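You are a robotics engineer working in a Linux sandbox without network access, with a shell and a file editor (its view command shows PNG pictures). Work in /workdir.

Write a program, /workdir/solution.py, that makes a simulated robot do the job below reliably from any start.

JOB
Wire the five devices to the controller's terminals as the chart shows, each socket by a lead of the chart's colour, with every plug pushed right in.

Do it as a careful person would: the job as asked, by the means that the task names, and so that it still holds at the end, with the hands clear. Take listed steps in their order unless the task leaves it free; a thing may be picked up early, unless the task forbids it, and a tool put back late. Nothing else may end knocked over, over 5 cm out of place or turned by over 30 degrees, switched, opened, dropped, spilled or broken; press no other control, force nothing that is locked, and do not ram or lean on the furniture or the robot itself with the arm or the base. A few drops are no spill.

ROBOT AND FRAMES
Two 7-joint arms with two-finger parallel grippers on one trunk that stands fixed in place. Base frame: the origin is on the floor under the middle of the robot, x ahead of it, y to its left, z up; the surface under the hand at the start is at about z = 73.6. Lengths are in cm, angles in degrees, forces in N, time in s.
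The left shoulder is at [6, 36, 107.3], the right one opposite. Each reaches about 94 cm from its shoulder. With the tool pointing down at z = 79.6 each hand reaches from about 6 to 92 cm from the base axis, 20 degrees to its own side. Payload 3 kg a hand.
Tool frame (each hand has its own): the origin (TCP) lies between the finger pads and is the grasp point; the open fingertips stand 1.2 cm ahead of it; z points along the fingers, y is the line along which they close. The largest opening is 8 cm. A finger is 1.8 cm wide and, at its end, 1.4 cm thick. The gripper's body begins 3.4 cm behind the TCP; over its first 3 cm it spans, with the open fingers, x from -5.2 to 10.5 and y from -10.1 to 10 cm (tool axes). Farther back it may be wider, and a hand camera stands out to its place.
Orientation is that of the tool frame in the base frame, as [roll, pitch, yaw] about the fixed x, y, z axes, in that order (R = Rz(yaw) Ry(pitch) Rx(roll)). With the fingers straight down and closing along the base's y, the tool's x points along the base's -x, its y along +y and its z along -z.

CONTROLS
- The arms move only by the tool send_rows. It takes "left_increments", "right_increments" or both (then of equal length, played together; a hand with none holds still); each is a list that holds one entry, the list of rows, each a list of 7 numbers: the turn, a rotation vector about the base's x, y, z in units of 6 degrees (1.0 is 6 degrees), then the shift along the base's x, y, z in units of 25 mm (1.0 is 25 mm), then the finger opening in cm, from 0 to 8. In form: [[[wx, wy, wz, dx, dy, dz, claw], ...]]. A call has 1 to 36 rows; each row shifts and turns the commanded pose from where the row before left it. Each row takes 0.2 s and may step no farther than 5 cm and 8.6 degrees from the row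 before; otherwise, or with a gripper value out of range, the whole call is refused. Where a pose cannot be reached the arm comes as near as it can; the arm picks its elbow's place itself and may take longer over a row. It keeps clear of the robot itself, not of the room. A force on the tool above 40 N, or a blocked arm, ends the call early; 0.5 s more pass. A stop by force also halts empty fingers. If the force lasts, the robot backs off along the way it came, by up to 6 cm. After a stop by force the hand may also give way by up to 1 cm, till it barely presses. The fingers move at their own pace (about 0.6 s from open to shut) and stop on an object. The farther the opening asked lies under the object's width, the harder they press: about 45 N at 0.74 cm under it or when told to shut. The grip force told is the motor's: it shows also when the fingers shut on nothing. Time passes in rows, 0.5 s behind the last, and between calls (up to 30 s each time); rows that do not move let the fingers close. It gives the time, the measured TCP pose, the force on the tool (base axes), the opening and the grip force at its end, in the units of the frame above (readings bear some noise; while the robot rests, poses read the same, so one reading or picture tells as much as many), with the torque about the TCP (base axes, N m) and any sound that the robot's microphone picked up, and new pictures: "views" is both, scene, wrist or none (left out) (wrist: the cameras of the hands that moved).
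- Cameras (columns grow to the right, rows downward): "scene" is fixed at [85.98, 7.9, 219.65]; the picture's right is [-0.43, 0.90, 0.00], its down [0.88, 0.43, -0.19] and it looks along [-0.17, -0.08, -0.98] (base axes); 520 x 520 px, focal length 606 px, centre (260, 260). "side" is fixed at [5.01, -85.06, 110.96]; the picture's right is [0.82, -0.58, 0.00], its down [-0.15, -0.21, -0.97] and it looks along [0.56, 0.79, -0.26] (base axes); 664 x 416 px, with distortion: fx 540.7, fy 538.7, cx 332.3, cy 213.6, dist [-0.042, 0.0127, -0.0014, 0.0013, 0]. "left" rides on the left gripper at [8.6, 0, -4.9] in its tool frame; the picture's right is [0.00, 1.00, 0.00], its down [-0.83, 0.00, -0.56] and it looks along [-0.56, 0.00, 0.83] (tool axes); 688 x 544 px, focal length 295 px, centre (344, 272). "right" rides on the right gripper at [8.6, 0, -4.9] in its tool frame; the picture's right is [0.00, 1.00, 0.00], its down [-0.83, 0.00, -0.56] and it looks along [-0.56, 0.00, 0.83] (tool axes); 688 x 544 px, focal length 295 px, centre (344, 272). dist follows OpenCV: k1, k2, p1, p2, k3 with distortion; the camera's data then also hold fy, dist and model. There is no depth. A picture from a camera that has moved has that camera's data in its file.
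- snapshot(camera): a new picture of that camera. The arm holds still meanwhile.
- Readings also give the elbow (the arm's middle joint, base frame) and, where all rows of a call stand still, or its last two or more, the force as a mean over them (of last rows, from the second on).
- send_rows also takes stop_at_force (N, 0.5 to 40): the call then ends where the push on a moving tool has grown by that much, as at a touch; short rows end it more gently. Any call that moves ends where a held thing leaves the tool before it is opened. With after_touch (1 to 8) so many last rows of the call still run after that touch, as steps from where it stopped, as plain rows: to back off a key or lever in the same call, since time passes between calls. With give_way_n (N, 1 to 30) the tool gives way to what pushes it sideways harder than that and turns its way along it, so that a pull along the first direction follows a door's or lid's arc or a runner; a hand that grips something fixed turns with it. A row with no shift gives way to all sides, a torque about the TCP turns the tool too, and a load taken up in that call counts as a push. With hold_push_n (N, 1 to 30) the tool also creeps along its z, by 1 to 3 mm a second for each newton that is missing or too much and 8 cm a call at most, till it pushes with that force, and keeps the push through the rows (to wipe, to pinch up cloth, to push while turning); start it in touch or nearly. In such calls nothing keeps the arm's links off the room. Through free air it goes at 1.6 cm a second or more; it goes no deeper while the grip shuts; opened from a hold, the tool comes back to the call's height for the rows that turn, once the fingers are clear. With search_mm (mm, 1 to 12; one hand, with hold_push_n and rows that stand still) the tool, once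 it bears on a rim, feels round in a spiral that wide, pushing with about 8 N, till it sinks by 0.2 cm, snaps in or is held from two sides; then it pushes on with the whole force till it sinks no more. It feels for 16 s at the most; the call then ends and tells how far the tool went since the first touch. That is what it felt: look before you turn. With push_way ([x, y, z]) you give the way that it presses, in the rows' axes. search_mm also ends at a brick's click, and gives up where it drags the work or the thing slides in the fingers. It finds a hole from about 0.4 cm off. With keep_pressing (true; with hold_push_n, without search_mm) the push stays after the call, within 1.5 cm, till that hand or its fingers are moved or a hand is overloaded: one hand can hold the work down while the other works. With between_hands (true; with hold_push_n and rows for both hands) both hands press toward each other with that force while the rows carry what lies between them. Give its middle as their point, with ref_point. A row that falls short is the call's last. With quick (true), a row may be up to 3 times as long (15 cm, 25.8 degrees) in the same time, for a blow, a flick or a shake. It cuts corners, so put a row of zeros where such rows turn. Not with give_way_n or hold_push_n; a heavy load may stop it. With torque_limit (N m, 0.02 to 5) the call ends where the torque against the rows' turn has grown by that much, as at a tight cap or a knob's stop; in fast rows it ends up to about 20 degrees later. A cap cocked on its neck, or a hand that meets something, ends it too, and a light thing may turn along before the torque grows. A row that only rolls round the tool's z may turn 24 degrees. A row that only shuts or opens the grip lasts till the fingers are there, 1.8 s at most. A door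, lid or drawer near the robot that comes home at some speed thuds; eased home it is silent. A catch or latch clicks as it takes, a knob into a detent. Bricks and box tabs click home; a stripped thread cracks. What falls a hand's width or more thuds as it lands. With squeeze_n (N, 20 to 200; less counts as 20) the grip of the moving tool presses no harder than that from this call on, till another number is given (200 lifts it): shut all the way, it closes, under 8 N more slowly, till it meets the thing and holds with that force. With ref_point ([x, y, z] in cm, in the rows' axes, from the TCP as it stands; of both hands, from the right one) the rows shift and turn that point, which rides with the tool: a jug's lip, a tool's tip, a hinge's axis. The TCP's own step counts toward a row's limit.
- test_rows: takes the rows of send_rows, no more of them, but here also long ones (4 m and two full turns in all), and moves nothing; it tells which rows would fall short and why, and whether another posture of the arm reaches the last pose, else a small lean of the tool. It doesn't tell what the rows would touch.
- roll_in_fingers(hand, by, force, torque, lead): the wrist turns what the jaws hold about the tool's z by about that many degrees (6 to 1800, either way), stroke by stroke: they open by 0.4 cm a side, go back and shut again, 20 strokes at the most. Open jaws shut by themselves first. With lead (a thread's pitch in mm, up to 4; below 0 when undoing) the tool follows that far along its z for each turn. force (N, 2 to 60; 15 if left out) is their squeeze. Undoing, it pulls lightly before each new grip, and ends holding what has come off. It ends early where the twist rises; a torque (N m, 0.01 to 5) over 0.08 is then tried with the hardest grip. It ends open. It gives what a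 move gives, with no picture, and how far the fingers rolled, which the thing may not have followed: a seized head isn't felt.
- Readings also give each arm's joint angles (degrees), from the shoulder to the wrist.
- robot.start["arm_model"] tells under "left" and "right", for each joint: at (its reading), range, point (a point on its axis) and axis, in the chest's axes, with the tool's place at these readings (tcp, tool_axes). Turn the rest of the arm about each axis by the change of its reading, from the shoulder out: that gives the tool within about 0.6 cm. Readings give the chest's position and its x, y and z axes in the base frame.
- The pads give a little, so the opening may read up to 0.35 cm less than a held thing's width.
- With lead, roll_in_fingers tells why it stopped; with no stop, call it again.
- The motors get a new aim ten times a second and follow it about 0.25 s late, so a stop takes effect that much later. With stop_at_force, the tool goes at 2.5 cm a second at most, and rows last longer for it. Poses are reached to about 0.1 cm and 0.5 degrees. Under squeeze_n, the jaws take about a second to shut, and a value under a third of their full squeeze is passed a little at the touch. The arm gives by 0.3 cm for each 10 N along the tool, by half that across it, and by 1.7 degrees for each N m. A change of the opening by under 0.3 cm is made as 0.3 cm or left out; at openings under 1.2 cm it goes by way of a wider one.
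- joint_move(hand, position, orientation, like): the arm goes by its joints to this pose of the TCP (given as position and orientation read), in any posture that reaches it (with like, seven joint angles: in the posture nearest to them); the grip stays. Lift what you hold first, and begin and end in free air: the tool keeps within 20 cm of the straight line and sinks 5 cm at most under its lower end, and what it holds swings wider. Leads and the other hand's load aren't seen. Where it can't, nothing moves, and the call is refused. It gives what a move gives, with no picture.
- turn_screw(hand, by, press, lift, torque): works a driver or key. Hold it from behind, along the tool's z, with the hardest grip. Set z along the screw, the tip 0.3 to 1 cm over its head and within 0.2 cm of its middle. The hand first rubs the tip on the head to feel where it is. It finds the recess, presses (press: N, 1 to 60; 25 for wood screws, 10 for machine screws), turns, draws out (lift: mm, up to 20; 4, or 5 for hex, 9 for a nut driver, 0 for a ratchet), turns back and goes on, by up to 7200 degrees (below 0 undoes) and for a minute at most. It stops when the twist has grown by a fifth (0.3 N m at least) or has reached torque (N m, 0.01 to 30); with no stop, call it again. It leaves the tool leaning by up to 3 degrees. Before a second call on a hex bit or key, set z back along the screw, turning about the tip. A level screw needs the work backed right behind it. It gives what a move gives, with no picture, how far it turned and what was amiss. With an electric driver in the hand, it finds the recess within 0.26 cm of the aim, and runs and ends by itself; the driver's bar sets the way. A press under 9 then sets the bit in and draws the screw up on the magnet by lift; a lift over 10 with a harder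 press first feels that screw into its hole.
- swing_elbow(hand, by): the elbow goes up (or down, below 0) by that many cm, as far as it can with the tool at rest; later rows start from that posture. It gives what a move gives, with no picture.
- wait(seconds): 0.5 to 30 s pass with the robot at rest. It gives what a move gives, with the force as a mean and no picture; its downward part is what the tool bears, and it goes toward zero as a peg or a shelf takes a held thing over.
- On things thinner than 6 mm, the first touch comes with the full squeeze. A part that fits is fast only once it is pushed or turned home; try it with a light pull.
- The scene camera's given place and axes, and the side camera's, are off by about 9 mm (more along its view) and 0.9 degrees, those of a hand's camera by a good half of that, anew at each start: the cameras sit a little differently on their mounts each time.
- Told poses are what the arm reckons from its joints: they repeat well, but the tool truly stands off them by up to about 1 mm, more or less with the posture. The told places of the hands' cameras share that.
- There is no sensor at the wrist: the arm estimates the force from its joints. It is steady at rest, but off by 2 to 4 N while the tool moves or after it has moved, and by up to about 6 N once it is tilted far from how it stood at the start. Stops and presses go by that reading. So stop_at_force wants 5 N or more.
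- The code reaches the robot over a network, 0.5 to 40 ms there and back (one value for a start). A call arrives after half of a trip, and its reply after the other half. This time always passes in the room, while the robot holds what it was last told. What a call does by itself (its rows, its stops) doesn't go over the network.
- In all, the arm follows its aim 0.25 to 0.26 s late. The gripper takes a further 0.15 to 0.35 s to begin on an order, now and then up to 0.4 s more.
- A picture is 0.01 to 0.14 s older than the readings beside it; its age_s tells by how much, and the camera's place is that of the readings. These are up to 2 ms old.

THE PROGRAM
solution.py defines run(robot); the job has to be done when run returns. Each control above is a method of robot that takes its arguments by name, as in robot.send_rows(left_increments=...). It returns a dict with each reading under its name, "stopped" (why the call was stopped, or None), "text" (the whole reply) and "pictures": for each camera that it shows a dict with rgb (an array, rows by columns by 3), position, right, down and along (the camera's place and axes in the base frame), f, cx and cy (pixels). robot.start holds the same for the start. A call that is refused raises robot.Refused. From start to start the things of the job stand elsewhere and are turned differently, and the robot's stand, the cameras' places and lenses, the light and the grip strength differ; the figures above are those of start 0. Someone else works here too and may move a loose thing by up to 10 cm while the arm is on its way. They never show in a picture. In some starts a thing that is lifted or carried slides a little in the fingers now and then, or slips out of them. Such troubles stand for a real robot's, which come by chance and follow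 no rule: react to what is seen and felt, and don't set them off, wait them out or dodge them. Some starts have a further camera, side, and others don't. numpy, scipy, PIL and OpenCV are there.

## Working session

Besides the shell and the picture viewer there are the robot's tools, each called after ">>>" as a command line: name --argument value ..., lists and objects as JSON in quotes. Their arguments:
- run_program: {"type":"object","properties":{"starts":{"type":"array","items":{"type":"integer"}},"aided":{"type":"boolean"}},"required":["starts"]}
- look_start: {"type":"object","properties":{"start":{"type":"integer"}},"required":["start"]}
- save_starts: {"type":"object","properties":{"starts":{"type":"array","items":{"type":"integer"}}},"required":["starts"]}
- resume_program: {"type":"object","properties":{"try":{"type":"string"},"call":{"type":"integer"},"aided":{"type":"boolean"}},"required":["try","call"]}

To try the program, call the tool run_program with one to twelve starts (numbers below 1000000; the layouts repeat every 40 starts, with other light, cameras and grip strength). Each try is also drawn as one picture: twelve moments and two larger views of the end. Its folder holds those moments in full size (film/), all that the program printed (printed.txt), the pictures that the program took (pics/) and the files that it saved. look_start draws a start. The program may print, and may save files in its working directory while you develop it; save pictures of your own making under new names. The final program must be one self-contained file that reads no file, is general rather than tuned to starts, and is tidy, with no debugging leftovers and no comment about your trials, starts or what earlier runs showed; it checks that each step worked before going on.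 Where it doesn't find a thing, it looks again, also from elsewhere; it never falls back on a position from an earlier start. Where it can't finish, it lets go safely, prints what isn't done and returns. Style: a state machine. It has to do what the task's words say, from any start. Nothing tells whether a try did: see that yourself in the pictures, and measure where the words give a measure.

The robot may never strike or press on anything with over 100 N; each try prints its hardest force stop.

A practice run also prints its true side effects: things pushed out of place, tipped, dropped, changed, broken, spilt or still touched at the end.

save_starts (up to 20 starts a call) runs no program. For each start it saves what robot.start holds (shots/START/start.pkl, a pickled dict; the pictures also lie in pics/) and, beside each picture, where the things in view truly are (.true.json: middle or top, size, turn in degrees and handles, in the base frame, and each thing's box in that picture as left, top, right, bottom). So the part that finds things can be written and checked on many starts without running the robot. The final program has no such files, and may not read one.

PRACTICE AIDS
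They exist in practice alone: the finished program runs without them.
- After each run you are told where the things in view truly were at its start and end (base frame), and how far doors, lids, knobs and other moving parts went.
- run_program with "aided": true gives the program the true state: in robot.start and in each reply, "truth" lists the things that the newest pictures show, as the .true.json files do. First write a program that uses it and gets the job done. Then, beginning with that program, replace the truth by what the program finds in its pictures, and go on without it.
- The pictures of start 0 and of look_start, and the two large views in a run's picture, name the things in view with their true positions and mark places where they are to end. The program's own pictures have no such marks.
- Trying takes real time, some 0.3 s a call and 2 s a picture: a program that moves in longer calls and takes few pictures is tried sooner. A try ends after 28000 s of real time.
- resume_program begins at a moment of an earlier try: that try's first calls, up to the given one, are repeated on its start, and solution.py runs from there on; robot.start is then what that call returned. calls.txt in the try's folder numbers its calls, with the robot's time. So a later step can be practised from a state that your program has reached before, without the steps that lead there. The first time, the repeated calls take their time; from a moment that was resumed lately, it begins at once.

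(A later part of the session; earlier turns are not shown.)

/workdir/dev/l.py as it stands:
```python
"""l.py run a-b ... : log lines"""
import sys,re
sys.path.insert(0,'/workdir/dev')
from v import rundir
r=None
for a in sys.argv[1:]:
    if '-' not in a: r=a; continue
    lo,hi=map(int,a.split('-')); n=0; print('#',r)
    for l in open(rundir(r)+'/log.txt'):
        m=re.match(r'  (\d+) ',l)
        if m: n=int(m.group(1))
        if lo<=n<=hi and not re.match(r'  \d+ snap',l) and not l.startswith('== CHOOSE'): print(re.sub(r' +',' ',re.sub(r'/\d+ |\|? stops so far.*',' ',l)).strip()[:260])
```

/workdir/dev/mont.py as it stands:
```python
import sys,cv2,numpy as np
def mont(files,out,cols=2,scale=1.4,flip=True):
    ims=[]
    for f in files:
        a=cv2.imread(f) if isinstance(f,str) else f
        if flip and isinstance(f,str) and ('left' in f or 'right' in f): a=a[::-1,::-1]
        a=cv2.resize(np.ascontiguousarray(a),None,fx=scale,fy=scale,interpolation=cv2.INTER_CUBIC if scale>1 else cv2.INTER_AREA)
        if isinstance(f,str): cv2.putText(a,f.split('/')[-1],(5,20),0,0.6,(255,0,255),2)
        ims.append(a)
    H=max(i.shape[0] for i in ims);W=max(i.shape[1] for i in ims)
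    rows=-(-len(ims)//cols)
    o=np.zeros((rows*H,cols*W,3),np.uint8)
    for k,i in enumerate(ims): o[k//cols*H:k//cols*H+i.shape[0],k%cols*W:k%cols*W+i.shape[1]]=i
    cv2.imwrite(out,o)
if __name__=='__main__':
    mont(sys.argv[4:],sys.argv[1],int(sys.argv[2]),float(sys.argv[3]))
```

```bash
cd /workdir && sed -n 380,680p src/p5_job.py
```

```text
        """
        rig, plan, place = self.rig, self.grip, self.tried.pop()
        scene, grips = self.look_from_above(plan.hand, place), []
        for lead in self.loose_leads(scene, plan.colour):
            spots = [spot for spot in thinned(lead.points, 0.7) if length(spot - place) < 5.0]
            if spots and lead.partner:
                grips += [grip.dearer(0.15 * length(grip.pose.place - place))
                          for grip in self.grips_on(scene, lead)]
            else:
                grips += [with_pull(rig, grip, plan.pull, plan.lift, 9.0 + 0.6 * length(spot - place))
                          for spot in spots
                          for grip in cable_grips(rig, scene, plan.colour, spot, [plan.hand])]
        if not self.take_best(grips, scene):
            return self.give_up(plan)
        if self.grip.plug:
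            return State.GRASP
        if length(self.grip.pose.place - place) > 1.0:
            self.tried.append(place)
        if not self.hover():
            return State.CHOOSE
        self.close_on(self.grip)
        if rig.opening[self.hand] == 0.0 and rig.width(self.hand) > 0.05:
            rig.feel(self.hand, *self.grip.onward())
        return self.let_go()

    def grasp(self):
        """Looks at the chosen plug from close by and takes it, if it is still there."""
        rig, plan = self.rig, self.grip
        if not self.hover():
            return State.CHOOSE
        scene = Scene(rig.sight(self.hand), [self.seats[socket] for socket in self.seated])
        sights = [self.scene.sight, scene.sight]
        plug, _ = fit_plug(sights, plan.plug, PROPPED_SPREAD)
        if plug.middle[2] < PLUG_RADIUS + 0.18:
            plug, _ = fit_plug(sights[1:], plan.plug, LYING_SPREAD)
        grips = [grip for grip in plug_grips(rig, scene, plug, self.holds())
                 if grip.hand == plan.hand and abs(grip.pose.yaw - plan.pose.yaw) < 45.0]
        if not grips or min(sight.agreement(plug)[0] for sight in sights) < 0.75:
            return self.give_up(plan)
        self.close_on(min(grips, key=lambda grip: grip.cost))
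        return State.CARRY if self.take_hold(plug) else self.let_go()

    def take_hold(self, plug):
        """Notes how the plug sits in the shut fingers; tells whether they have it."""
        self.hold = Hold(self.rig.pose(self.hand), plug)
        self.hold.offset[1] = self.hold.skew = 0.0
        self.attempts = self.sweeps = self.pushes = 0
        return self.holds_plug()

    def sits_well(self):
        """Whether the plug can go into its socket as it is held."""
        least_lean, most_behind = (9.0, -0.15) if self.leaning else (-10.0, 0.6)
        return least_lean < self.hold.lean < 27.0 and self.hold.offset[0] < most_behind

    def short_of_home(self, distance):
        """The pose that has the held plug so far from being right in."""
        return self.hold.pose_for(self.seat).shifted(-distance * INWARD)

    def stand_off(self):
        return self.short_of_home(PIN_LENGTH + STAND_OFF[self.socket[0]])

    def shortfall(self):
        return (self.short_of_home(0.0).place - self.rig.pose(self.hand).place) @ INWARD

    def carry(self):
        """Lifts the plug, feeling whether its lead is caught, and brings it before its socket."""
        rig, hand, goal = self.rig, self.hand, self.stand_off()
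        start = rig.pose(hand)
        if self.anchor:
            path = looping_path(start, goal)
        else:
            path = laying_path(start, goal, way=self.tries[self.mates[self.socket]])
        lifted, *path = (rig.within_reach(hand, pose, 3.0) for pose in path)
        if not rig.feel(hand, start.towards(lifted, 0.75)) and rig.reply["stopped"]:
            rig.feel(hand, start.at_height(2.0))
            return self.let_go()
        above = rig.move(hand, lifted, *path, speed=CARRYING)
        if not self.holds_plug():
            return self.let_go()
        if not above and not self.attempts and rig.untwist(hand):
            self.attempts += 1
            return State.CARRY
        arrived = above and self.sits_well() and rig.move(hand, goal, speed=6.0, settle=2)
        return State.ALIGN if arrived else State.SET_DOWN

    def see_hold(self, sight):
        """Measures how the plug sits in the fingers; tells whether it shows there."""
        pose = self.rig.pose(self.hand)
        if self.socket[0] == TERMINAL_ROW:
            sight.ignore_ring(self.socket)
        guess, pivot = self.hold.plug_at(pose), PLUG_MIDDLE - self.hold.offset[0]
        plug, misfit = fit_plug([sight], guess, HELD_SPREAD, pivot)
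        slipped, slipped_misfit = fit_plug([sight], guess, SLIPPED_SPREAD, pivot)
        doubt = 15.0 * (slipped.pitch < guess.pitch)  # a highlight on its front looks like a dip
        if slipped_misfit + doubt < 0.6 * misfit:
            plug = slipped
        self.hold = Hold(pose, plug)
        return sight.shows(plug, 0.75) and abs(self.hold.offset[1]) < 0.3

    def align(self):
        rig, hand = self.rig, self.hand
        if not self.holds_plug():
            return self.let_go()
        sight = rig.sight(hand)
        if self.attempts >= 3 or not (self.see_hold(sight) and self.sits_well()):
            return State.SET_DOWN
        swept = self.shortfall() < PIN_LENGTH + 0.8
        if self.socket[0] == DEVICE_ROW and self.sweeps < 2:
            if sight.cable_before(self.seat, self.hold.plug_at(rig.pose(hand)), 1.1 if swept else 1.6):
                return State.SWEEP
        for distance in (0.8, 0.25)[int(swept):]:
            rig.move(hand, self.short_of_home(PIN_LENGTH + distance), speed=SLOW, settle=1)
        return State.INSERT

    def sweep(self):
        """Brushes a cable away from the socket with the held plug."""
        row, index = self.socket
        room = min([(other - index) * PITCH - 3.2 for each, other in self.seated
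                    if each == row and other > index] + [5.5 + 1.5 * self.sweeps])
        path = sweeping_path(self.hold, self.seat, room)
        self.sweeps += 1
        return State.ALIGN if self.rig.feel(self.hand, *path, settle=2) else self.back_off()

    def back_off(self):
        if self.shortfall() < PIN_LENGTH - 0.3:
            self.slide(PIN_LENGTH, ENTERING_FORCE)
        for distance in (0.0, 2.0, 0.0):
            goal = self.stand_off().shifted(-distance * INWARD)
            self.rig.feel(self.hand, goal, force=ENTERING_FORCE, settle=1)
        return State.ALIGN

    def slide(self, gap, most):
        """Works the held plug along its socket, wiggling it and giving way sideways, till this gap
        is left or it stalls at the force `most`. Tells whether the socket guided it all the way.
        """
        rig, hand = self.rig, self.hand
        line, way = rig.pose(hand), np.sign(self.shortfall() - gap)
        stalls, guided = 0, True
        while guided and stalls < 5 and way * (self.shortfall() - gap) > 0.05:
            before, force = self.shortfall(), rig.force(hand)
            pose, aim = rig.pose(hand), rig.commanded(hand)
            step = 0.7 * force / STIFFNESS + 0.5 * (line.place - pose.place)
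            step[0] = way * min(0.75 * (most + way * force[0]) / STIFFNESS,
                                abs(before - gap) + 0.05, 0.3)
            goal = Pose(aim.place + step, aim.yaw + 0.5 * (line.yaw - pose.yaw),
                        aim.tilt + 0.5 * (line.tilt - pose.tilt))
            wiggle = [goal.shifted(0.2 * heading(90, angle)) for angle in range(0, 360, 60)]
            guided = rig.move(hand, *wiggle, goal, speed=1.5, tolerance=1.5)
            guided &= length((rig.pose(hand).place - line.place)[1:]) < 0.4
            if way * (before - self.shortfall()) < 0.04:
                stalls += 3 if "snap" in rig.sounds else 1
        rig.move(hand, rig.pose(hand))
        return guided

    def insert(self):
        """Brings the pin into the socket, feeling for the hole if it meets the rim."""
        rig, hand = self.rig, self.hand
        self.attempts += 1
        rig.sounds.discard("snap")
        rig.feel(hand, self.short_of_home(ENTERED), speed=1.0)
        if self.shortfall() > ENTERED + 0.4:
            rig.stay(hand, 2, hold_push_n=12.0, search_mm=4, push_way=self.bench.axes[:, 0].tolist())
            held_sideways = length(rig.force(hand)[1:]) > TOUCH_FORCE
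            if not (rig.reply["stopped"] or held_sideways or "snap" in rig.sounds):
                return self.back_off()
        guided = self.shortfall() < ENTERED + 0.1 or self.slide(ENTERED, ENTERING_FORCE)
        entered = guided and self.shortfall() < ENTERED + 0.3
        return State.PRESS if entered or "snap" in rig.sounds else self.back_off()

    def press(self):
        """Pushes the plug home by the grip that the hand has."""
        self.slide(min(self.shortfall(), 0.0) - 0.3, PUSH_FORCE)
        return State.RELEASE

    def gap_seen(self, sight, socket):
        """How far the socket's plug is seen to stand out; infinite if none shows in line with it."""
        if socket[0] == TERMINAL_ROW:
            sight.ignore_ring(socket)
        seat = self.seats[socket]
        plug, _ = fit_plug([sight], seat, SEATED_SPREAD)
        return (seat.middle - plug.middle) @ INWARD if sight.shows(plug) else np.inf

    def gaps_seen(self, sights):
        """How far each seated plug stands out beyond the others, by most of the sights that show it."""
        seen = {socket: [] for socket in self.seated}
        for sight in sights:
            gaps = {socket: self.gap_seen(sight, socket) for socket in seen}
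            gaps = {socket: gap for socket, gap in gaps.items() if gap < np.inf}
            usual = statistics.median([0.03, 0.03, *gaps.values()])
            for socket, gap in gaps.items():
                seen[socket].append(gap - usual)
        return {socket: statistics.median_low(gaps or [np.inf]) for socket, gaps in seen.items()}

    def sight_of_plugs(self, hand, x, y):
        self.go(hand, self.rig.within_reach(hand, viewpoint(x, y, 0.0, 25.0)))
        return self.rig.sight(hand)

    def release(self):
        """Lets go of the plug and looks whether it is right in; if in doubt, from other places too."""
        self.let_go()
        snapped = "snap" in self.rig.sounds
        gap = self.gap_seen(self.rig.sight(self.hand), self.socket)
        if PINCHING < gap < PIN_LENGTH and not snapped and not self.pushes:
            return State.PUSH_FROM_BEHIND
        self.seated.add(self.socket)
        if gap > 0.75 * RIGHT_IN:
            sights = (self.sight_of_plugs(self.hand, x, self.seat.middle[1] + beside)
                      for x, beside in ((-6.0, -3.0), (-9.0, 3.0)))
            gap = self.gaps_seen(sights)[self.socket]
        if RIGHT_IN < gap < np.inf or not snapped and (gap == np.inf or self.tries[self.socket] < 8):
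            self.doubtful.add(self.socket)
        return State.CHOOSE

    def push_from_behind(self):
        """Shuts the fingers loosely round the plug's neck and pushes on the barrel's rear."""
        rig, hand = self.rig, self.hand
        plug = self.seat.drawn_back(ENTERED + 0.5)
        pose = grip_pose(plug.point(NECK_GRIP), 0.0, np.clip(self.hold.lean, 0.0, 10.0))
        self.pushes += 1
        if rig.move(hand, pose.shifted([0.0, -self.hold.offset[1], 0.0]), speed=SLOW, settle=1):
            rig.grip(hand, NECK_OPENING)
            self.hold = Hold(rig.pose(hand), plug)
            self.slide(-0.9, PUSH_FORCE)
        return State.RELEASE

    def set_down(self):
        """Lays the held plug on the bench, to be taken anew."""
        rig, hand = self.rig, self.hand
        goal = Pose([-12.0, self.seat.middle[1] - 9.0, 0.0], -55.0)
        if self.anchor:
            goal = Pose(landing_place(self.anchor), TAIL_YAW)
        path = rig.pose(hand).at_height(14.0), goal.at_height(14.0), goal.at_height(4.5)
        rig.feel(hand, *(rig.within_reach(hand, pose, 3.0) for pose in path))
        rig.feel(hand, rig.pose(hand).at_height(2.4))
        return self.let_go()

    def unplug(self):
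        """Draws the plug out of the socket, to plug it in anew."""
        rig, holds = self.rig, self.holds()
        hand, lean, behind = min(holds, key=holds.get)
        pose = grip_pose(self.seat.point(behind), 0.0, lean)
        self.grip = Grip(0.0, hand, pose, PICK_OPENING, self.seat.colour, self.seat)
        if not self.hover():
            return State.CHOOSE
        gap = self.gap_seen(rig.sight(hand), self.socket)
        standing = gap if gap < PIN_LENGTH else 0.0
        self.close_on(replace(self.grip, pose=pose.shifted(-standing * INWARD)))
        rig.sounds.discard("snap")
        if self.take_hold(self.seat.drawn_back(standing)):
            self.slide(PIN_LENGTH, PUSH_FORCE)
        out = self.holds_plug() and self.shortfall() > ENTERED + 0.5
        if out or gap > PIN_LENGTH and rig.width(hand) < NECK_OPENING:
            self.seated.discard(self.socket)
            self.doubtful.discard(self.socket)
        if not out:
            return self.let_go()
        clear = self.stand_off().shifted(-2.0 * INWARD)
        onward = self.stand_off() if self.anchor else clear.at_height(HANGING_HEIGHT - 10.0)
        if not rig.feel(hand, clear, onward, force=ENTERING_FORCE):
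            return State.SET_DOWN
        return State.ALIGN if self.anchor else State.CARRY

    def inspect(self):
        """Looks at all the plugs, and gives what isn't done a few more tries."""
        rig = self.rig
        rig.opening = dict.fromkeys(HANDS, WIDE_OPEN)
        gaps = self.gaps_seen(self.sight_of_plugs(hand, x, y * SIDE[hand])
                              for hand in HANDS for x, y in ((-6.0, 4.0), (-10.0, 11.0)))
        self.doubtful = {socket for socket, gap in gaps.items() if gap > RIGHT_IN
                         and (gap < np.inf or "pop" in rig.sounds or socket in self.doubtful)}
        self.inspections += 1
        if not self.not_done() or self.inspections > 2:
            return State.FINISH
        self.tries = Counter(dict.fromkeys(self.seats, TRIES_PER_SOCKET // 2))
        return State.CHOOSE

    def not_done(self):
        return [socket for socket in self.seats if socket not in self.seated - self.doubtful]

    def finish(self):
        if not self.seats:
            print("Nothing is wired: the sockets or the chart could not be made out.")
            return State.DONE
        self.rig.opening = dict.fromkeys(HANDS, WIDE_OPEN)
        for hand in HANDS:
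            self.park(hand)
        if self.not_done():
            print("Not plugged right in:", ", ".join(map(socket_name, self.not_done())))
        else:
            print("All ten leads are plugged in as the chart shows.")
        return State.DONE


def run(robot):
    job, state = Job(robot), State.LOCATE
    while state is not State.DONE:
        state = job.step(state)
```

```bash
cd /workdir && python3 dev/s.py 32.42; python3 dev/s.py 32.66; cat dev/x_run.py
```

```text
# 032_start42
  D0/1 CLE 26 FIN GRAl8 29 CAR ALI 38 INS srch PRE * REL 51
  T0/1 FIN 53 GRAl0 56 CAR ALI 65 INS srch ALI 81 INS srch ALI 95 INS srch PRE * REL 111 113 115
  D1/1 CLE 117 FIN GRAl9 120 CAR ALI 129 INS PRE * REL 144
  T2/1 FIN 146 GRAl0 149 CAR ALI 157 INS srch ALI 171 INS srch ALI 185 INS srch ALI 199 SET
  T2/2 FIN 206 GRAl0 209 CAR ALI 217 INS srch ALI 235 INS srch ALI 252 INS srch ALI 270 SET
  T2/3 FIN 277 GRAl0 280 CAR ALI 289 INS srch PRE * REL 316
  D2/1 CLE 318 FIN 320 GRAl18 323 CAR ALI 333 INS srch PRE * REL 347
  T4/1 FIN 349 GRAl0 352 CAR ALI 360 INS srch PRE * REL 383 385 387
  D3/1 CLE 389 FIN 391 GRAl15 394 CAR ALI 404 INS srch PRE * REL 416
  T7/1 FIN 420 GRAr0 424 CAR ALI 432 INS PRE * REL 446 448 450
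  D4/1 CLE 453 FIN 455 457 GRAl16 460 CAR ALI 470 INS srch PRE * REL 486
  T1/1 FIN 488 GRAl0 491 CAR ALI 499 INS srch PRE * REL 520 522 524
  D5/1 CLE 527 FIN 529 531 534 TUGl16 537
  D5/2 CLE 550 FIN 552 554 557 GRAl14 560 CAR ALI 570 SWE ALI 573 INS srch PRE * REL 585
  T3/1 FIN 590 GRAl0 594 CAR ALI 602 INS srch PRE * REL 625 627 629
  D6/1 CLE 632 FIN TUGr17 635 GRAr1 638 CAR ALI 647 INS * srch PRE REL 657
  T5/1 FIN 659 GRAl1 663 CAR ALI 671 INS srch PRE * REL 693
  D7/1 CLE 696 TUGr7 699
  D7/2 CLE 710 FIN 713 715 718 GRAr16 721 CAR ALI 730 INS PRE * REL 743
  T8/1 FIN 745 GRAr0 748 CAR ALI 756 INS PRE * REL 768 770 772
  D8/1 CLE 774 FIN GRAr14 777 CAR ALI 786 INS PRE * REL 801
  T6/1 FIN 805 GRAr0 808 CAR ALI 816 INS PRE * REL 828
  D9/1 CLE 830 FIN 832 GRAr17 835 CAR ALI 844 INS PRE * REL 859
  T9/1 FIN 861 GRAr0 864 CAR ALI 872 INS PRE * REL 888 890 892
  T9/1 INS 895 897 900 902 FIN
# 032_start66
  D0/1 CLE 74 FIN TUGl15 77
  D0/2 CLE 88 FIN TUGl11 91
  D0/3 CLE 102 FIN GRAl7 105 CAR ALI 114 INS srch PRE * REL 128
  T0/1 FIN 130 GRAl0 133 CAR ALI 141 INS srch PRE * REL 161 163 165
  D1/1 CLE 167 FIN 169 TUGl18 172
  D1/2 CLE 184 FIN 186 GRAl14 189 CAR ALI 198 INS * srch PRE REL 208
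  T2/1 FIN 212 GRAl0 215 CAR ALI 223 INS srch PRE * REL 246 248 250
  D2/1 CLE 252 FIN 254 GRAl12 257 CAR ALI 266 INS srch PRE * REL 278 280 282
  T4/1 FIN 284 GRAl0 287 CAR ALI 295 INS srch PRE * REL 311
  D3/1 CLE 313 FIN 315 GRAl14 318 CAR ALI 327 INS srch PRE * REL 341
  T7/1 FIN 345 GRAr0 349 CAR ALI 357 INS PRE * REL 372
  D4/1 CLE 377 FIN 379 381 GRAl19 384 CAR ALI 394 INS PRE * REL 406
  T1/1 FIN 410 GRAr0 414 CAR ALI 422 INS PRE * REL 438
  D5/1 CLE 440 FIN GRAr9 443 CAR ALI 452 INS PRE * REL 467
  T3/1 FIN 469 GRAl0 473 CAR ALI 481 INS srch PRE * REL 494
  D6/1 CLE 497 FIN TUGr16 500
  D6/2 CLE 511 FIN TUGl16 515
  D6/3 CLE 527 FIN GRAr13 530 CAR ALI 540 INS PRE * REL 553
  T5/1 FIN 555 GRAr0 558 CAR ALI 566 INS PRE * REL 578
  D7/1 CLE 580 FIN 583 585 588 TUGr19 591
  D7/2 CLE 603 FIN 606 608 611 GRAr15 614 CAR ALI 623 INS PRE * REL 640
  T8/1 FIN 644 GRAr0 647 CAR ALI 655 SET
  T8/2 FIN 662 GRAr0 665 CAR ALI 674 INS srch PRE * REL 686 688 690
  D8/1 CLE 692 FIN 694 GRAr17 697 CAR ALI 706 INS ALI 714 SWE ALI 717 SWE ALI 721 INS ALI 732 INS ALI 744 SET
  D8/2 CLE 751 FIN GRAr8 754 CAR ALI 763 INS PRE * REL 779
  T6/1 FIN 781 GRAr0 784 CAR ALI 792 INS PRE * REL 807
  D9/1 CLE 809 FIN 811 813 GRAr18 816 CAR ALI 825 INS PRE * REL 840
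  T9/1 FIN 844 GRAr1 847 CAR ALI 855 INS PRE * REL 867 869 871
  T9/1 INS 874 876 879 881 FIN
_fit = fit_plug
def fit_plug(sights, guess, spread, *a):
    p, c = _fit(sights, guess, spread, *a)
    if spread is not LYING_SPREAD and not _QUIET:
        log('   FIT', COLOUR_NAMES[p.colour], p.middle, 'y%.1f p%.1f' % (p.yaw, p.pitch), 'd', (p.middle - guess.middle) @ facing(guess.yaw), 'dy%.1f dp%.1f' % (p.yaw - guess.yaw, p.pitch - guess.pitch), np.array([s.agreement(p) for s in sights]).ravel(), 'c%.0f' % c)
    return p, c
_gap = Job.gap_seen
def _gap_seen(j, sight, socket):
    global _QUIET
    _QUIET = True; g = _gap(j, sight, socket); _QUIET = False
    if j.state_now is not State.INSPECT: socket == j.socket and log('   GAP', _name(socket), '%.2f' % g)
    else: j.gaps.setdefault(_name(socket), []).append(round(float(g), 2))
    return g
Job.gap_seen = _gap_seen
_QUIET = False
def _name(s): return 'DT'[s[0]] + str(s[1]) if s else '-'
def _dump(j, n):
    b = j.bench
    pickle.dump(dict(values=b.values, grey=b.grey, solids=[s.corners for s in b.solids], doubtful=j.doubtful, mates=j.mates, seats={k: vars(v) for k, v in j.seats.items()},
        seated=j.seated, tries=j.tries, clutter=j.clutter.astype('f4'), opening=j.rig.opening, yaw=j.rig.yaw), open('state_%03d.pkl' % n, 'wb'))
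def _load(j, d):
    b = j.bench; b.values = d['values']; b.grey = d['grey']; b.solids = [Solid(c) for c in d['solids']]
    j.seats = {k: Plug(**v) for k, v in d['seats'].items()}
    for k in 'mates seated doubtful'.split(): setattr(j, k, d.get(k, set()))
    j.clutter = d['clutter'].astype(float); j.rig.opening = d['opening']; j.rig.yaw = d['yaw']
RESUME = None
LIMIT = None
def run(robot):
    spy = Spy(robot); j = spy.job = Job(spy); state = State.LOCATE
    if RESUME:
        import base64, zlib
        R = RESUME[min(RESUME, key=lambda c: abs(c - robot.start['clock']))]
        d = pickle.loads(zlib.decompress(base64.b64decode(R[1]))); _load(j, d); state = State.CHOOSE; spy.n = R[0]; enough = len(j.seated) + R[2]
        if 'held' in d:
            name, hand, so, off, lean, yaw = d['held']; _dump(j, spy.n); j.choose(); j.socket = so; state = State[name]
            j.rig.opening[hand] = 0.0; j.rig.yaw = {hand: yaw, OTHER[hand]: 0.0}
            j.grip = Grip(0.0, hand, j.rig.pose(hand), PICK_OPENING, j.seat.colour, j.seat); j.take_hold(j.seat)
            j.hold.offset, j.hold.lean = np.array(off), lean
    chosen = 0
    try:
        while state is not State.DONE:
            if state is State.CHOOSE:
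                _dump(j, spy.n); chosen += 1
                if LIMIT is not None and chosen > LIMIT or RESUME and len(j.seated - j.doubtful) >= enough: state = State.FINISH
            g = j.grip
            log('==', state.name, _name(j.socket), 'try', j.tries[j.socket], *(('%s cost %.2f' % (g.hand, g.cost), g.pose.place, 'y%.0f t%.0f' % (g.pose.yaw, g.pose.tilt), COLOUR_NAMES[g.colour], g.pull) if state in (State.GRASP, State.TUG, State.CARRY) else ()),
                *(('off', j.hold.offset, 'lean %.1f skew %.1f' % (j.hold.lean, j.hold.skew)) if state in (State.ALIGN, State.INSERT) else ()),
                *(('short %.2f' % j.shortfall(),) if state in (State.RELEASE, State.PRESS) else ()))
            j.state_now = state
            if state is State.INSPECT: j.gaps = {}
            state = getattr(j, state.name.lower())()
            if j.state_now is State.INSPECT: log('   GAPS', j.gaps)
    except Exception:
        log(traceback.format_exc()); raise
    print('tries', {_name(s): n for s, n in j.tries.items() if n > 1}, 'sounds', j.rig.sounds, 'clock', j.rig.reply['clock'], 'gaps', {k: round(float(np.median([x for x in v if x < 9] or [9])), 2) for k, v in getattr(j, 'gaps', {}).items()})
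```

```bash
cd /workdir && python3 dev/l.py 32.42 156-200 | cut -c1-200; python3 dev/l.py 32.42 216-252 | cut -c1-200;  python3 dev/l.py 32.42 288-316 | cut -c1-200
```

```text
# 32.42
156 308.1 l[-0.28 9.23 10.4 ] y-0 t-0.2 F[-2 3 1] w1.13
== ALIGN T2 try 1 off [-0.13 0. 0.28] lean -0.1 skew 0.0
FIT yellow [-0.38 9.34 10.12] y-0.2 p0.4 d [-0.23 0.11 -0. ] dy0.0 dp0.5 [0.98 0.02] c61
FIT yellow [-0.43 9.34 10.11] y-0.2 p3.7 d [-0.28 0.11 -0.01] dy0.0 dp3.8 [0.97 0.02] c42
158 310.4 l[ 2.47 9.05 10.31] y0 t-0.4 F[-2 0 -1] w1.13
159 311.5 l[ 2.91 9.14 10.38] y0 t-0.9 F[-10 3 3] w1.13
== INSERT T2 try 1 off [0.1 0.11 0.29] lean -0.6 skew 0.0
160 312.9 l[ 3.23 9.22 10.29] y-0 t-0.8 F[-2 1 -1] w1.13 STOP asked
161 320.4 l[ 3.29 9.32 10.37] y-2 t-1.5 F[-4 -1 -1] w1.13 STOP it sank and bears again, or is held from two sides the left tool went since the first touch: [0.05, 0.11, 0.09]
162 322.5 l[ 3.29 9.32 10.37] y-2 t-1.5 F[-15 1 4] w1.13
163 324.4 l[ 3.3 9.32 10.38] y-2 t-1.7 F[-17 3 2] w1.13
164 326.3 l[ 3.31 9.33 10.39] y-2 t-1.8 F[-18 1 1] w1.13
165 328.3 l[ 3.31 9.33 10.39] y-2 t-1.8 F[-21 1 2] w1.13
166 330.2 l[ 3.31 9.34 10.39] y-2 t-1.9 F[-20 1 2] w1.13
167 330.9 l[ 3.31 9.34 10.4 ] y-2 t-1.9 F[-4 0 -1] w1.13
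168 333.0 l[ 0.16 9.14 10.34] y-0 t-0.5 F[ 0 1 -1] w1.12
169 334.8 l[-1.88 9.08 10.32] y0 t-0.5 F[-1 1 0] w1.12
170 336.3 l[ 0.15 9.09 10.4 ] y0 t-0.5 F[-3 2 -1] w1.12
== ALIGN T2 try 1 off [0.1 0.11 0.29] lean -0.6 skew 0.0
FIT yellow [-0.01 9.2 10.12] y0.3 p0.8 d [-0.06 -0.01 -0. ] dy0.0 dp0.7 [0.98 0.04] c89
FIT yellow [-0.07 9.19 10.09] y0.3 p6.4 d [-0.12 -0.01 -0.03] dy0.0 dp6.3 [0.97 0.04] c70
172 338.4 l[ 2.5 9.06 10.27] y-0 t-1.2 F[-1 2 -1] w1.12
173 339.5 l[ 3.04 9.15 10.37] y0 t-1.6 F[-6 3 0] w1.15
== INSERT T2 try 1 off [0.16 0.1 0.29] lean -1.3 skew 0.0
174 340.6 l[ 3.29 9.18 10.33] y0 t-1.6 F[ 0 2 -3] w1.15 STOP asked
175 348.1 l[ 3.35 9.31 10.38] y-2 t-2.4 F[-1 2 -2] w1.15 STOP it sank and bears again, or is held from two sides the left tool went since the first touch: [0.04, 0.13, 0.04]
176 350.2 l[ 3.35 9.32 10.39] y-2 t-2.6 F[-12 2 2] w1.15
177 352.4 l[ 3.35 9.32 10.4 ] y-2 t-2.8 F[-16 1 1] w1.15
178 354.3 l[ 3.36 9.32 10.4 ] y-2 t-3.0 F[-20 3 3] w1.15
179 356.2 l[ 3.36 9.31 10.4 ] y-1 t-2.6 F[-18 1 2] w1.15
180 358.1 l[ 3.36 9.32 10.39] y-2 t-2.5 F[-21 1 1] w1.15
181 358.9 l[ 3.36 9.32 10.4 ] y-2 t-2.5 F[-2 0 -2] w1.15
182 361.0 l[ 0.22 9.09 10.29] y0 t-1.5 F[ 0 1 -2] w1.15
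183 362.7 l[-1.81 9.07 10.33] y0 t-1.5 F[-1 1 -1] w1.15
184 364.3 l[ 0.12 9.19 10.4 ] y-0 t-1.1 F[-2 2 -1] w1.15
== ALIGN T2 try 1 off [0.16 0.1 0.29] lean -1.3 skew 0.0
FIT yellow [-0.02 9.27 10.12] y-0.2 p1.0 d [ 0.03 -0.02 -0. ] dy0.0 dp0.7 [0.98 0.04] c78
FIT yellow [-0.06 9.27 10.1 ] y-0.2 p6.0 d [-0.01 -0.02 -0.02] dy0.0 dp5.8 [0.98 0.03] c62
186 366.3 l[ 2.55 9.1 10.28] y-0 t-1.8 F[-3 0 -1] w1.15
187 367.4 l[ 3.06 9.15 10.33] y0 t-2.3 F[-5 2 0] w1.15
== INSERT T2 try 1 off [0.13 0.09 0.29] lean -2.1 skew 0.0
188 368.6 l[ 3.31 9.17 10.29] y0 t-2.3 F[-2 0 -1] w1.15 STOP asked
189 376.0 l[ 3.4 9.23 10.38] y-1 t-3.3 F[-3 1 -1] w1.15 STOP it sank and bears again, or is held from two sides the left tool went since the first touch: [0.06, 0.09, 0.07]
190 378.1 l[ 3.41 9.22 10.4 ] y-1 t-3.5 F[-13 4 4] w1.15
191 380.2 l[ 3.42 9.22 10.41] y-1 t-3.7 F[-18 3 3] w1.15
192 382.2 l[ 3.42 9.23 10.41] y-1 t-3.7 F[-17 1 1] w1.15
193 384.1 l[ 3.42 9.22 10.4 ] y-1 t-3.5 F[-20 1 2] w1.15
194 386.0 l[ 3.42 9.22 10.41] y-1 t-3.5 F[-20 1 2] w1.15
195 386.7 l[ 3.42 9.22 10.41] y-1 t-3.5 F[-3 2 0] w1.13
196 388.9 l[ 0.18 9.13 10.34] y-0 t-1.9 F[-1 0 0] w1.13
197 390.6 l[-1.83 9.13 10.32] y-0 t-2.2 F[-2 1 0] w1.13
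198 392.1 l[ 0.12 9.15 10.33] y-0 t-1.9 F[-3 0 1] w1.13
== ALIGN T2 try 1 off [0.13 0.09 0.29] lean -2.1 skew 0.0
== SET_DOWN T2 try 1
200 400.1 l[-11.46 1.16 14. ] y-59 t-0.6 F[0 1 0] w1.15
# 32.42
216 437.5 l[-0.25 9.24 10.52] y-0 t-0.1 F[-3 2 0] w1.13
== ALIGN T2 try 2 off [-0.2 0. 0.47] lean 0.1 skew 0.0
FIT yellow [-0.13 9.37 10.06] y-0.2 p0.3 d [-0.08 0.13 0. ] dy0.0 dp0.5 [0.99 0.04] c57
FIT yellow [-0.2 9.37 10.06] y-0.2 p3.9 d [-0.15 0.13 0. ] dy0.0 dp4.1 [0.99 0.03] c48
218 439.7 l[ 2.23 9.03 10.58] y0 t-0.1 F[-3 2 -1] w1.13
219 440.9 l[ 2.84 9.17 10.48] y0 t-0.6 F[-1 0 -1] w1.13
== INSERT T2 try 2 off [-0.12 0.13 0.47] lean -0.4 skew 0.0
220 442.2 l[ 2.97 9.14 10.54] y-0 t-0.7 F[-1 1 -1] w1.13 STOP asked
221 452.4 l[ 3.49 9.34 10.57] y-2 t-2.2 F[-1 -1 0] w1.13 STOP it sank and bears again, or is held from two sides the left tool went since the first touch: [0.22, 0.18, 0.09]
222 454.6 l[ 3.51 9.33 10.58] y-2 t-2.3 F[-11 1 3] w1.13
223 456.7 l[ 3.56 9.33 10.58] y-2 t-2.7 F[-18 2 3] w1.13
224 458.6 l[ 3.57 9.33 10.58] y-2 t-2.5 F[-15 0 2] w1.13
225 460.5 l[ 3.58 9.33 10.59] y-2 t-2.5 F[-23 1 3] w1.13
226 462.5 l[ 3.58 9.33 10.59] y-2 t-2.5 F[-17 -1 0] w1.13
227 464.4 l[ 3.59 9.33 10.59] y-2 t-2.4 F[-21 1 1] w1.13
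228 465.1 l[ 3.59 9.33 10.59] y-2 t-2.4 F[-5 -1 0] w1.13
229 467.2 l[ 3.55 9.34 10.58] y-2 t-2.2 F[ 6 -2 -2] w1.13
230 469.4 l[ 3. 9.27 10.58] y-2 t-2.3 F[-1 1 0] w1.13
231 470.1 l[ 2.99 9.28 10.56] y-2 t-2.3 F[-1 1 0] w1.13
232 472.2 l[-0.04 9.05 10.51] y0 t-0.6 F[ 0 0 -1] w1.13
233 473.9 l[-2.13 9.04 10.53] y0 t-0.6 F[ 0 -1 0] w1.13
234 475.8 l[-0.14 9.11 10.48] y0 t0.0 F[-1 2 1] w1.13
== ALIGN T2 try 2 off [-0.12 0.13 0.47] lean -0.4 skew 0.0
FIT yellow [-0.07 9.22 10.02] y0.1 p0.9 d [-0.05 -0.01 0. ] dy0.0 dp0.5 [0.99 0.04] c65
FIT yellow [-0.11 9.22 10.02] y0.1 p4.0 d [-0.1 -0.01 0. ] dy0.0 dp3.6 [0.99 0.04] c60
236 477.9 l[ 2.3 9.05 10.56] y0 t-0.7 F[-2 1 0] w1.13
237 479.0 l[ 2.94 9.15 10.51] y0 t-1.2 F[-1 1 -1] w1.13
== INSERT T2 try 2 off [-0.07 0.12 0.47] lean -0.9 skew 0.0
238 480.2 l[ 3.02 9.12 10.55] y-0 t-1.2 F[-1 1 -2] w1.13 STOP asked
239 487.0 l[ 3.44 9.21 10.52] y0 t-1.5 F[-3 1 -1] w1.13 STOP it sank and bears again, or is held from two sides the left tool went since the first touch: [0.38, 0.05, 0.01]
240 489.1 l[ 3.44 9.19 10.52] y0 t-1.6 F[-13 2 3] w1.13
241 491.3 l[ 3.47 9.2 10.54] y0 t-1.9 F[-14 1 1] w1.13
242 493.2 l[ 3.49 9.2 10.55] y0 t-1.8 F[-20 3 4] w1.13
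243 495.1 l[ 3.49 9.21 10.55] y-0 t-1.8 F[-18 1 2] w1.13
244 497.1 l[ 3.51 9.22 10.57] y-0 t-1.8 F[-21 0 3] w1.13
245 497.8 l[ 3.51 9.22 10.58] y-0 t-1.9 F[-2 0 -1] w1.13
246 499.9 l[ 3.24 9.23 10.55] y-0 t-1.8 F[ 0 0 -1] w1.13
247 501.8 l[ 3.14 9.21 10.53] y-0 t-1.8 F[-1 0 1] w1.13
248 502.6 l[ 3.14 9.21 10.53] y-0 t-1.8 F[0 0 0] w1.13
249 504.7 l[ 0.03 9.04 10.49] y-0 t-1.3 F[0 1 1] w1.13
250 506.4 l[-2.08 9.08 10.54] y0 t-0.6 F[0 0 0] w1.13
251 508.1 l[-0.1 9.09 10.54] y-0 t-0.8 F[-2 0 0] w1.13
== ALIGN T2 try 2 off [-0.07 0.12 0.47] lean -0.9 skew 0.0
FIT yellow [-0.09 9.2 10.08] y-0.1 p0.6 d [-0.06 -0. -0. ] dy0.0 dp0.5 [0.99 0.05] c67
FIT yellow [-0.14 9.2 10.07] y-0.1 p3.9 d [-0.11 -0.01 -0. ] dy0.0 dp3.8 [0.99 0.04] c62
# 32.42
288 587.9 l[-0.25 9.21 10.54] y-0 t-0.1 F[-1 1 -1] w1.13
== ALIGN T2 try 3 off [-0.18 0. 0.45] lean -0.0 skew 0.0
FIT yellow [-0.25 9.33 10.1 ] y-0.2 p0.2 d [-0.19 0.12 0. ] dy0.0 dp0.2 [0.99 0.04] c58
FIT yellow [-0.3 9.33 10.09] y-0.2 p1.9 d [-0.23 0.12 -0. ] dy0.0 dp1.9 [0.99 0.03] c50
290 590.1 l[ 2.42 9.08 10.46] y0 t-0.2 F[-3 0 -1] w1.13
291 591.2 l[ 2.95 9.13 10.53] y-0 t-0.1 F[-3 1 -1] w1.13
== INSERT T2 try 3 off [0.01 0.12 0.45] lean -0.3 skew 0.0
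292 592.5 l[ 3.03 9.14 10.59] y-0 t-0.1 F[-3 1 -1] w1.15 STOP asked
293 600.0 l[ 3.84 9.26 10.67] y-0 t-2.4 F[-4 2 -1] w1.15 STOP it sank and bears again, or is held from two sides the left tool went since the first touch: [0.78, 0.16, 0.13]
294 602.2 l[ 3.86 9.27 10.68] y-0 t-2.7 F[-13 4 2] w1.15
295 604.4 l[ 3.89 9.26 10.7 ] y-1 t-2.6 F[-16 1 3] w1.15
296 606.3 l[ 3.93 9.25 10.71] y-1 t-2.7 F[-18 1 3] w1.15
297 608.2 l[ 3.96 9.24 10.71] y-0 t-2.6 F[-17 1 1] w1.13
298 610.1 l[ 3.98 9.25 10.72] y-0 t-2.7 F[-20 0 2] w1.13
299 610.9 l[ 3.98 9.25 10.72] y-0 t-2.8 F[-2 2 -1] w1.13
== PRESS T2 try 3 short 0.83
300 613.0 l[ 3.99 9.24 10.73] y-0 t-2.9 F[-12 3 1] w1.13
301 615.1 l[ 4.04 9.23 10.73] y-0 t-3.0 F[-21 3 4] w1.15
302 617.2 l[ 4.13 9.24 10.74] y-1 t-3.3 F[-26 2 3] w1.15
303 619.4 l[ 4.36 9.25 10.74] y-1 t-3.2 F[-21 2 2] w1.15
304 621.5 l[ 4.53 9.25 10.75] y-0 t-3.2 F[-24 1 2] w1.15 heard: snap
305 623.6 l[ 4.59 9.24 10.74] y-1 t-2.9 F[-30 2 4] w1.15
306 625.6 l[ 4.6 9.24 10.74] y-1 t-3.0 F[-28 1 2] w1.15
307 627.5 l[ 4.71 9.24 10.74] y-0 t-2.9 F[-28 1 1] w1.15
308 629.4 l[ 4.79 9.23 10.72] y-0 t-3.0 F[-30 -1 1] w1.15
309 631.3 l[ 4.89 9.24 10.75] y-1 t-2.7 F[-28 1 -1] w1.15
310 633.3 l[ 4.99 9.25 10.73] y-1 t-2.7 F[-30 -1 1] w1.15
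311 635.2 l[ 5.04 9.24 10.73] y-0 t-2.8 F[-30 0 0] w1.15
312 637.1 l[ 5.09 9.24 10.74] y-0 t-2.8 F[-30 -1 1] w1.15
313 637.8 l[ 5.09 9.23 10.74] y-0 t-2.9 F[-8 3 1] w1.15
== RELEASE T2 try 3 short -0.27
314 639.4 l[ 5.09 9.24 10.74] y-0 t-2.8 F[-2 2 0] w2.05
315 642.7 l[ 5.39 9.17 17.68] y-0 t-2.8 F[-1 1 0] w2.05
GAP T2 0.08
== CLEAR D2 try 1
```

```bash
cd /workdir && ls dev && cat dev/util.py | head -60 && sed -n 1,60p dev/land.py
```

```text
base0.py
build.py
ed.py
edge.py
held_data.py
hs.py
ins.py
j.py
l.py
land.py
mont.py
ortho0.py
pin.py
pu.py
replay.py
s.py
spy.py
sw.py
t_a.py
t_bench.py
t_cal.py
t_chart.py
t_col.py
t_geo.py
t_held.py
t_held2.py
t_held3.py
t_ortho.py
t_plug.py
t_prof.py
t_tug.py
tp.py
tri0.py
tv.py
util.py
v.py
why.py
x_run.py
x_survey.py
x_touch.py
import json,glob,cv2,numpy as np,sys,os
sys.path.insert(0,'/workdir/dev')
from mont import mont
def load_src(*parts):
    ns={'__name__':'sol'}
    import types; m=types.ModuleType('sol'); sys.modules['sol']=m
    for f in sorted(glob.glob('/workdir/src/p*.py')):
        exec(compile(open(f).read(),f,'exec'),m.__dict__)
    return m
def pic(f):
    d=json.load(open(f[:-4]+'.json')); d['rgb']=cv2.imread(f)[...,::-1]; return d
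import pickle
def survey_data(S,pat='runs/008*'):
    for d in sorted(glob.glob('/workdir/'+pat)):
        b=S.Bench(); b.values=pickle.load(open(d+'/bench.pkl','rb'))
        yield int(d.split('start')[1]),b,{h:[S.Camera.of(pic(f)) for f in sorted(glob.glob(f'{d}/pics/*_{h}.png'))[1:]] for h in S.HANDS}
CAX=np.array([[0,1,0],[-.829,0,-.559],[-.559,0,.829]]).T
def tool_of(S,told):
    st=tool_of.__dict__.setdefault('st',pickle.load(open('/workdir/shots/0/start.pkl','rb')))
    c0=S.Camera.of(st['pictures']['left']); T=S.DOWN
    cp=(c0.position-st['left_position'])@T; ax=T.T@c0.axes
    R=told.axes@ax.T
    return told.position-R@cp,R
def sight(S,b,h,told):
    p,R=b.from_base(*tool_of(S,told)); return S.Sight(b,h,told,p+R@S.FINGER_CORNER)
PAL=np.array([[0,0,255],[0,255,255],[0,255,0],[255,80,0]])
def draw(S,s,plugs=(),k=2,mask=False,lines=()):
    im=np.ascontiguousarray(s.camera.rgb[...,::-1])
    if mask: im=np.clip(im*.3+np.einsum('chw,cd->hwd',s.cover,PAL)*.7,0,255).astype('u1')
    im=cv2.resize(im,None,fx=k,fy=k,interpolation=cv2.INTER_CUBIC)
    I=lambda q:np.round(((np.asarray(q)+.5)*k-.5)*8).astype('i4')
    for p in plugs:
        for hl in p.hulls(s.camera): cv2.polylines(im,[I(hl)],True,(255,255,255),1,cv2.LINE_AA,3)
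        cv2.polylines(im,[I(s.camera.project(p.point([0,-1.6])))],False,(255,0,255),1,cv2.LINE_AA,3)
    for l in lines: cv2.polylines(im,[I(s.camera.project(l))],False,(255,255,255),1,cv2.LINE_AA,3)
    return np.ascontiguousarray(im[::-1,::-1])
def benches(S):
    D=pickle.load(open('/workdir/tmp/d008.pkl','rb'))
    for n,b,V in survey_data(S):
        b.values,b.grey,place=D[n]; b.outline_unit(); b.solids.append(S.chart_stand(place)); yield n,b,V
from v import rundir,snaps
class Try:
    """a finished try, for offline work"""
    def __init__(s,S,r):
        s.S=S; s.d=rundir(r); s.snaps=snaps(s.d); s.rep={}; s.log=open(s.d+'/log.txt').read()
        with open(s.d+'/replies.pkl','rb') as f:
            while True:
                try: n,name,k,rep=pickle.load(f); s.rep[n]=(name,k,rep)
                except EOFError: break
        s.states=sorted(int(f.split('_')[-1][:-4]) for f in glob.glob(s.d+'/state_*.pkl'))
    def job(s,call):
        S=s.S; n=max([k for k in s.states if k<=call] or s.states[:1]); d=pickle.load(open(s.d+'/state_%03d.pkl'%n,'rb'))
        k=max(k for k in s.rep if k<=call and 'left_position' in s.rep[k][2])
        class R:
            start={**pickle.load(open('/workdir/shots/0/start.pkl','rb')),**s.rep[k][2]}
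            def snapshot(self,camera): return {'pictures':{camera:pic(s.snaps[call])}}
        j=S.Job(R()); b=j.bench; b.values=d['values']; b.grey=d['grey']; b.solids=[S.Solid(c) for c in d['solids']]
        j.seats={k:S.Plug(**v) for k,v in d['seats'].items()}
        for k in 'mates seated'.split(): setattr(j,k,d[k])
        b.outline_plugs([j.seats[k] for k in j.seated if k[0]==row] for row in (0,1))
import sys,re; sys.path.insert(0,'/workdir/dev')
from util import *
S=load_src(); rows=[]
for a in sys.argv[1:]:
  for d in sorted(glob.glob('/workdir/runs/%03d_*'%int(a))):
    r='%d.%s'%(int(a),d.split('start')[1]); T=Try(S,r); j=T.job(T.states[0]); parts=T.log.split('== CHOOSE')
    for p,q in zip(parts,parts[1:]):
        m=re.search(r'== CARRY D(\d) try \d+ (\w+)',p)
        if not m or '== FIND_END' not in q: continue
        g=re.search(r'== GRASP T\d try \d+ \w+ cost (\S+) \[(.*?)\] y(-?\d+)',q); y=j.seats[0,int(m[1])].middle[1]; h=m[2]
        o=[j.rig.span(h,S.Pose([-10,y-a,z],30))-67 for a,z in ((17,36),(8,24))]+[j.rig.span(h,S.grip_pose(j.seats[0,int(m[1])].middle,0,0))-67]
        pos=np.array(g[2].split(),float)[:2]-(0,y) if g else (99,99)
        rows.append((r,int(m[1]),h[0],*o,*pos,int(g[3]) if g else 999,float(g[1]) if g else 99))
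a=np.array([r[6:] for r in rows if r[3]<0]); print(len(a),np.percentile(a,[0,5,50,95,100],axis=0).round(1).T)
for r in sorted(rows,key=lambda r:(r[2],r[3])):
    if r[3]>0 or r[-1]>2: print('%s D%d %s over %.0f %.0f %.0f tail %.1f %.1f yaw %d cost %.1f'%r)
```

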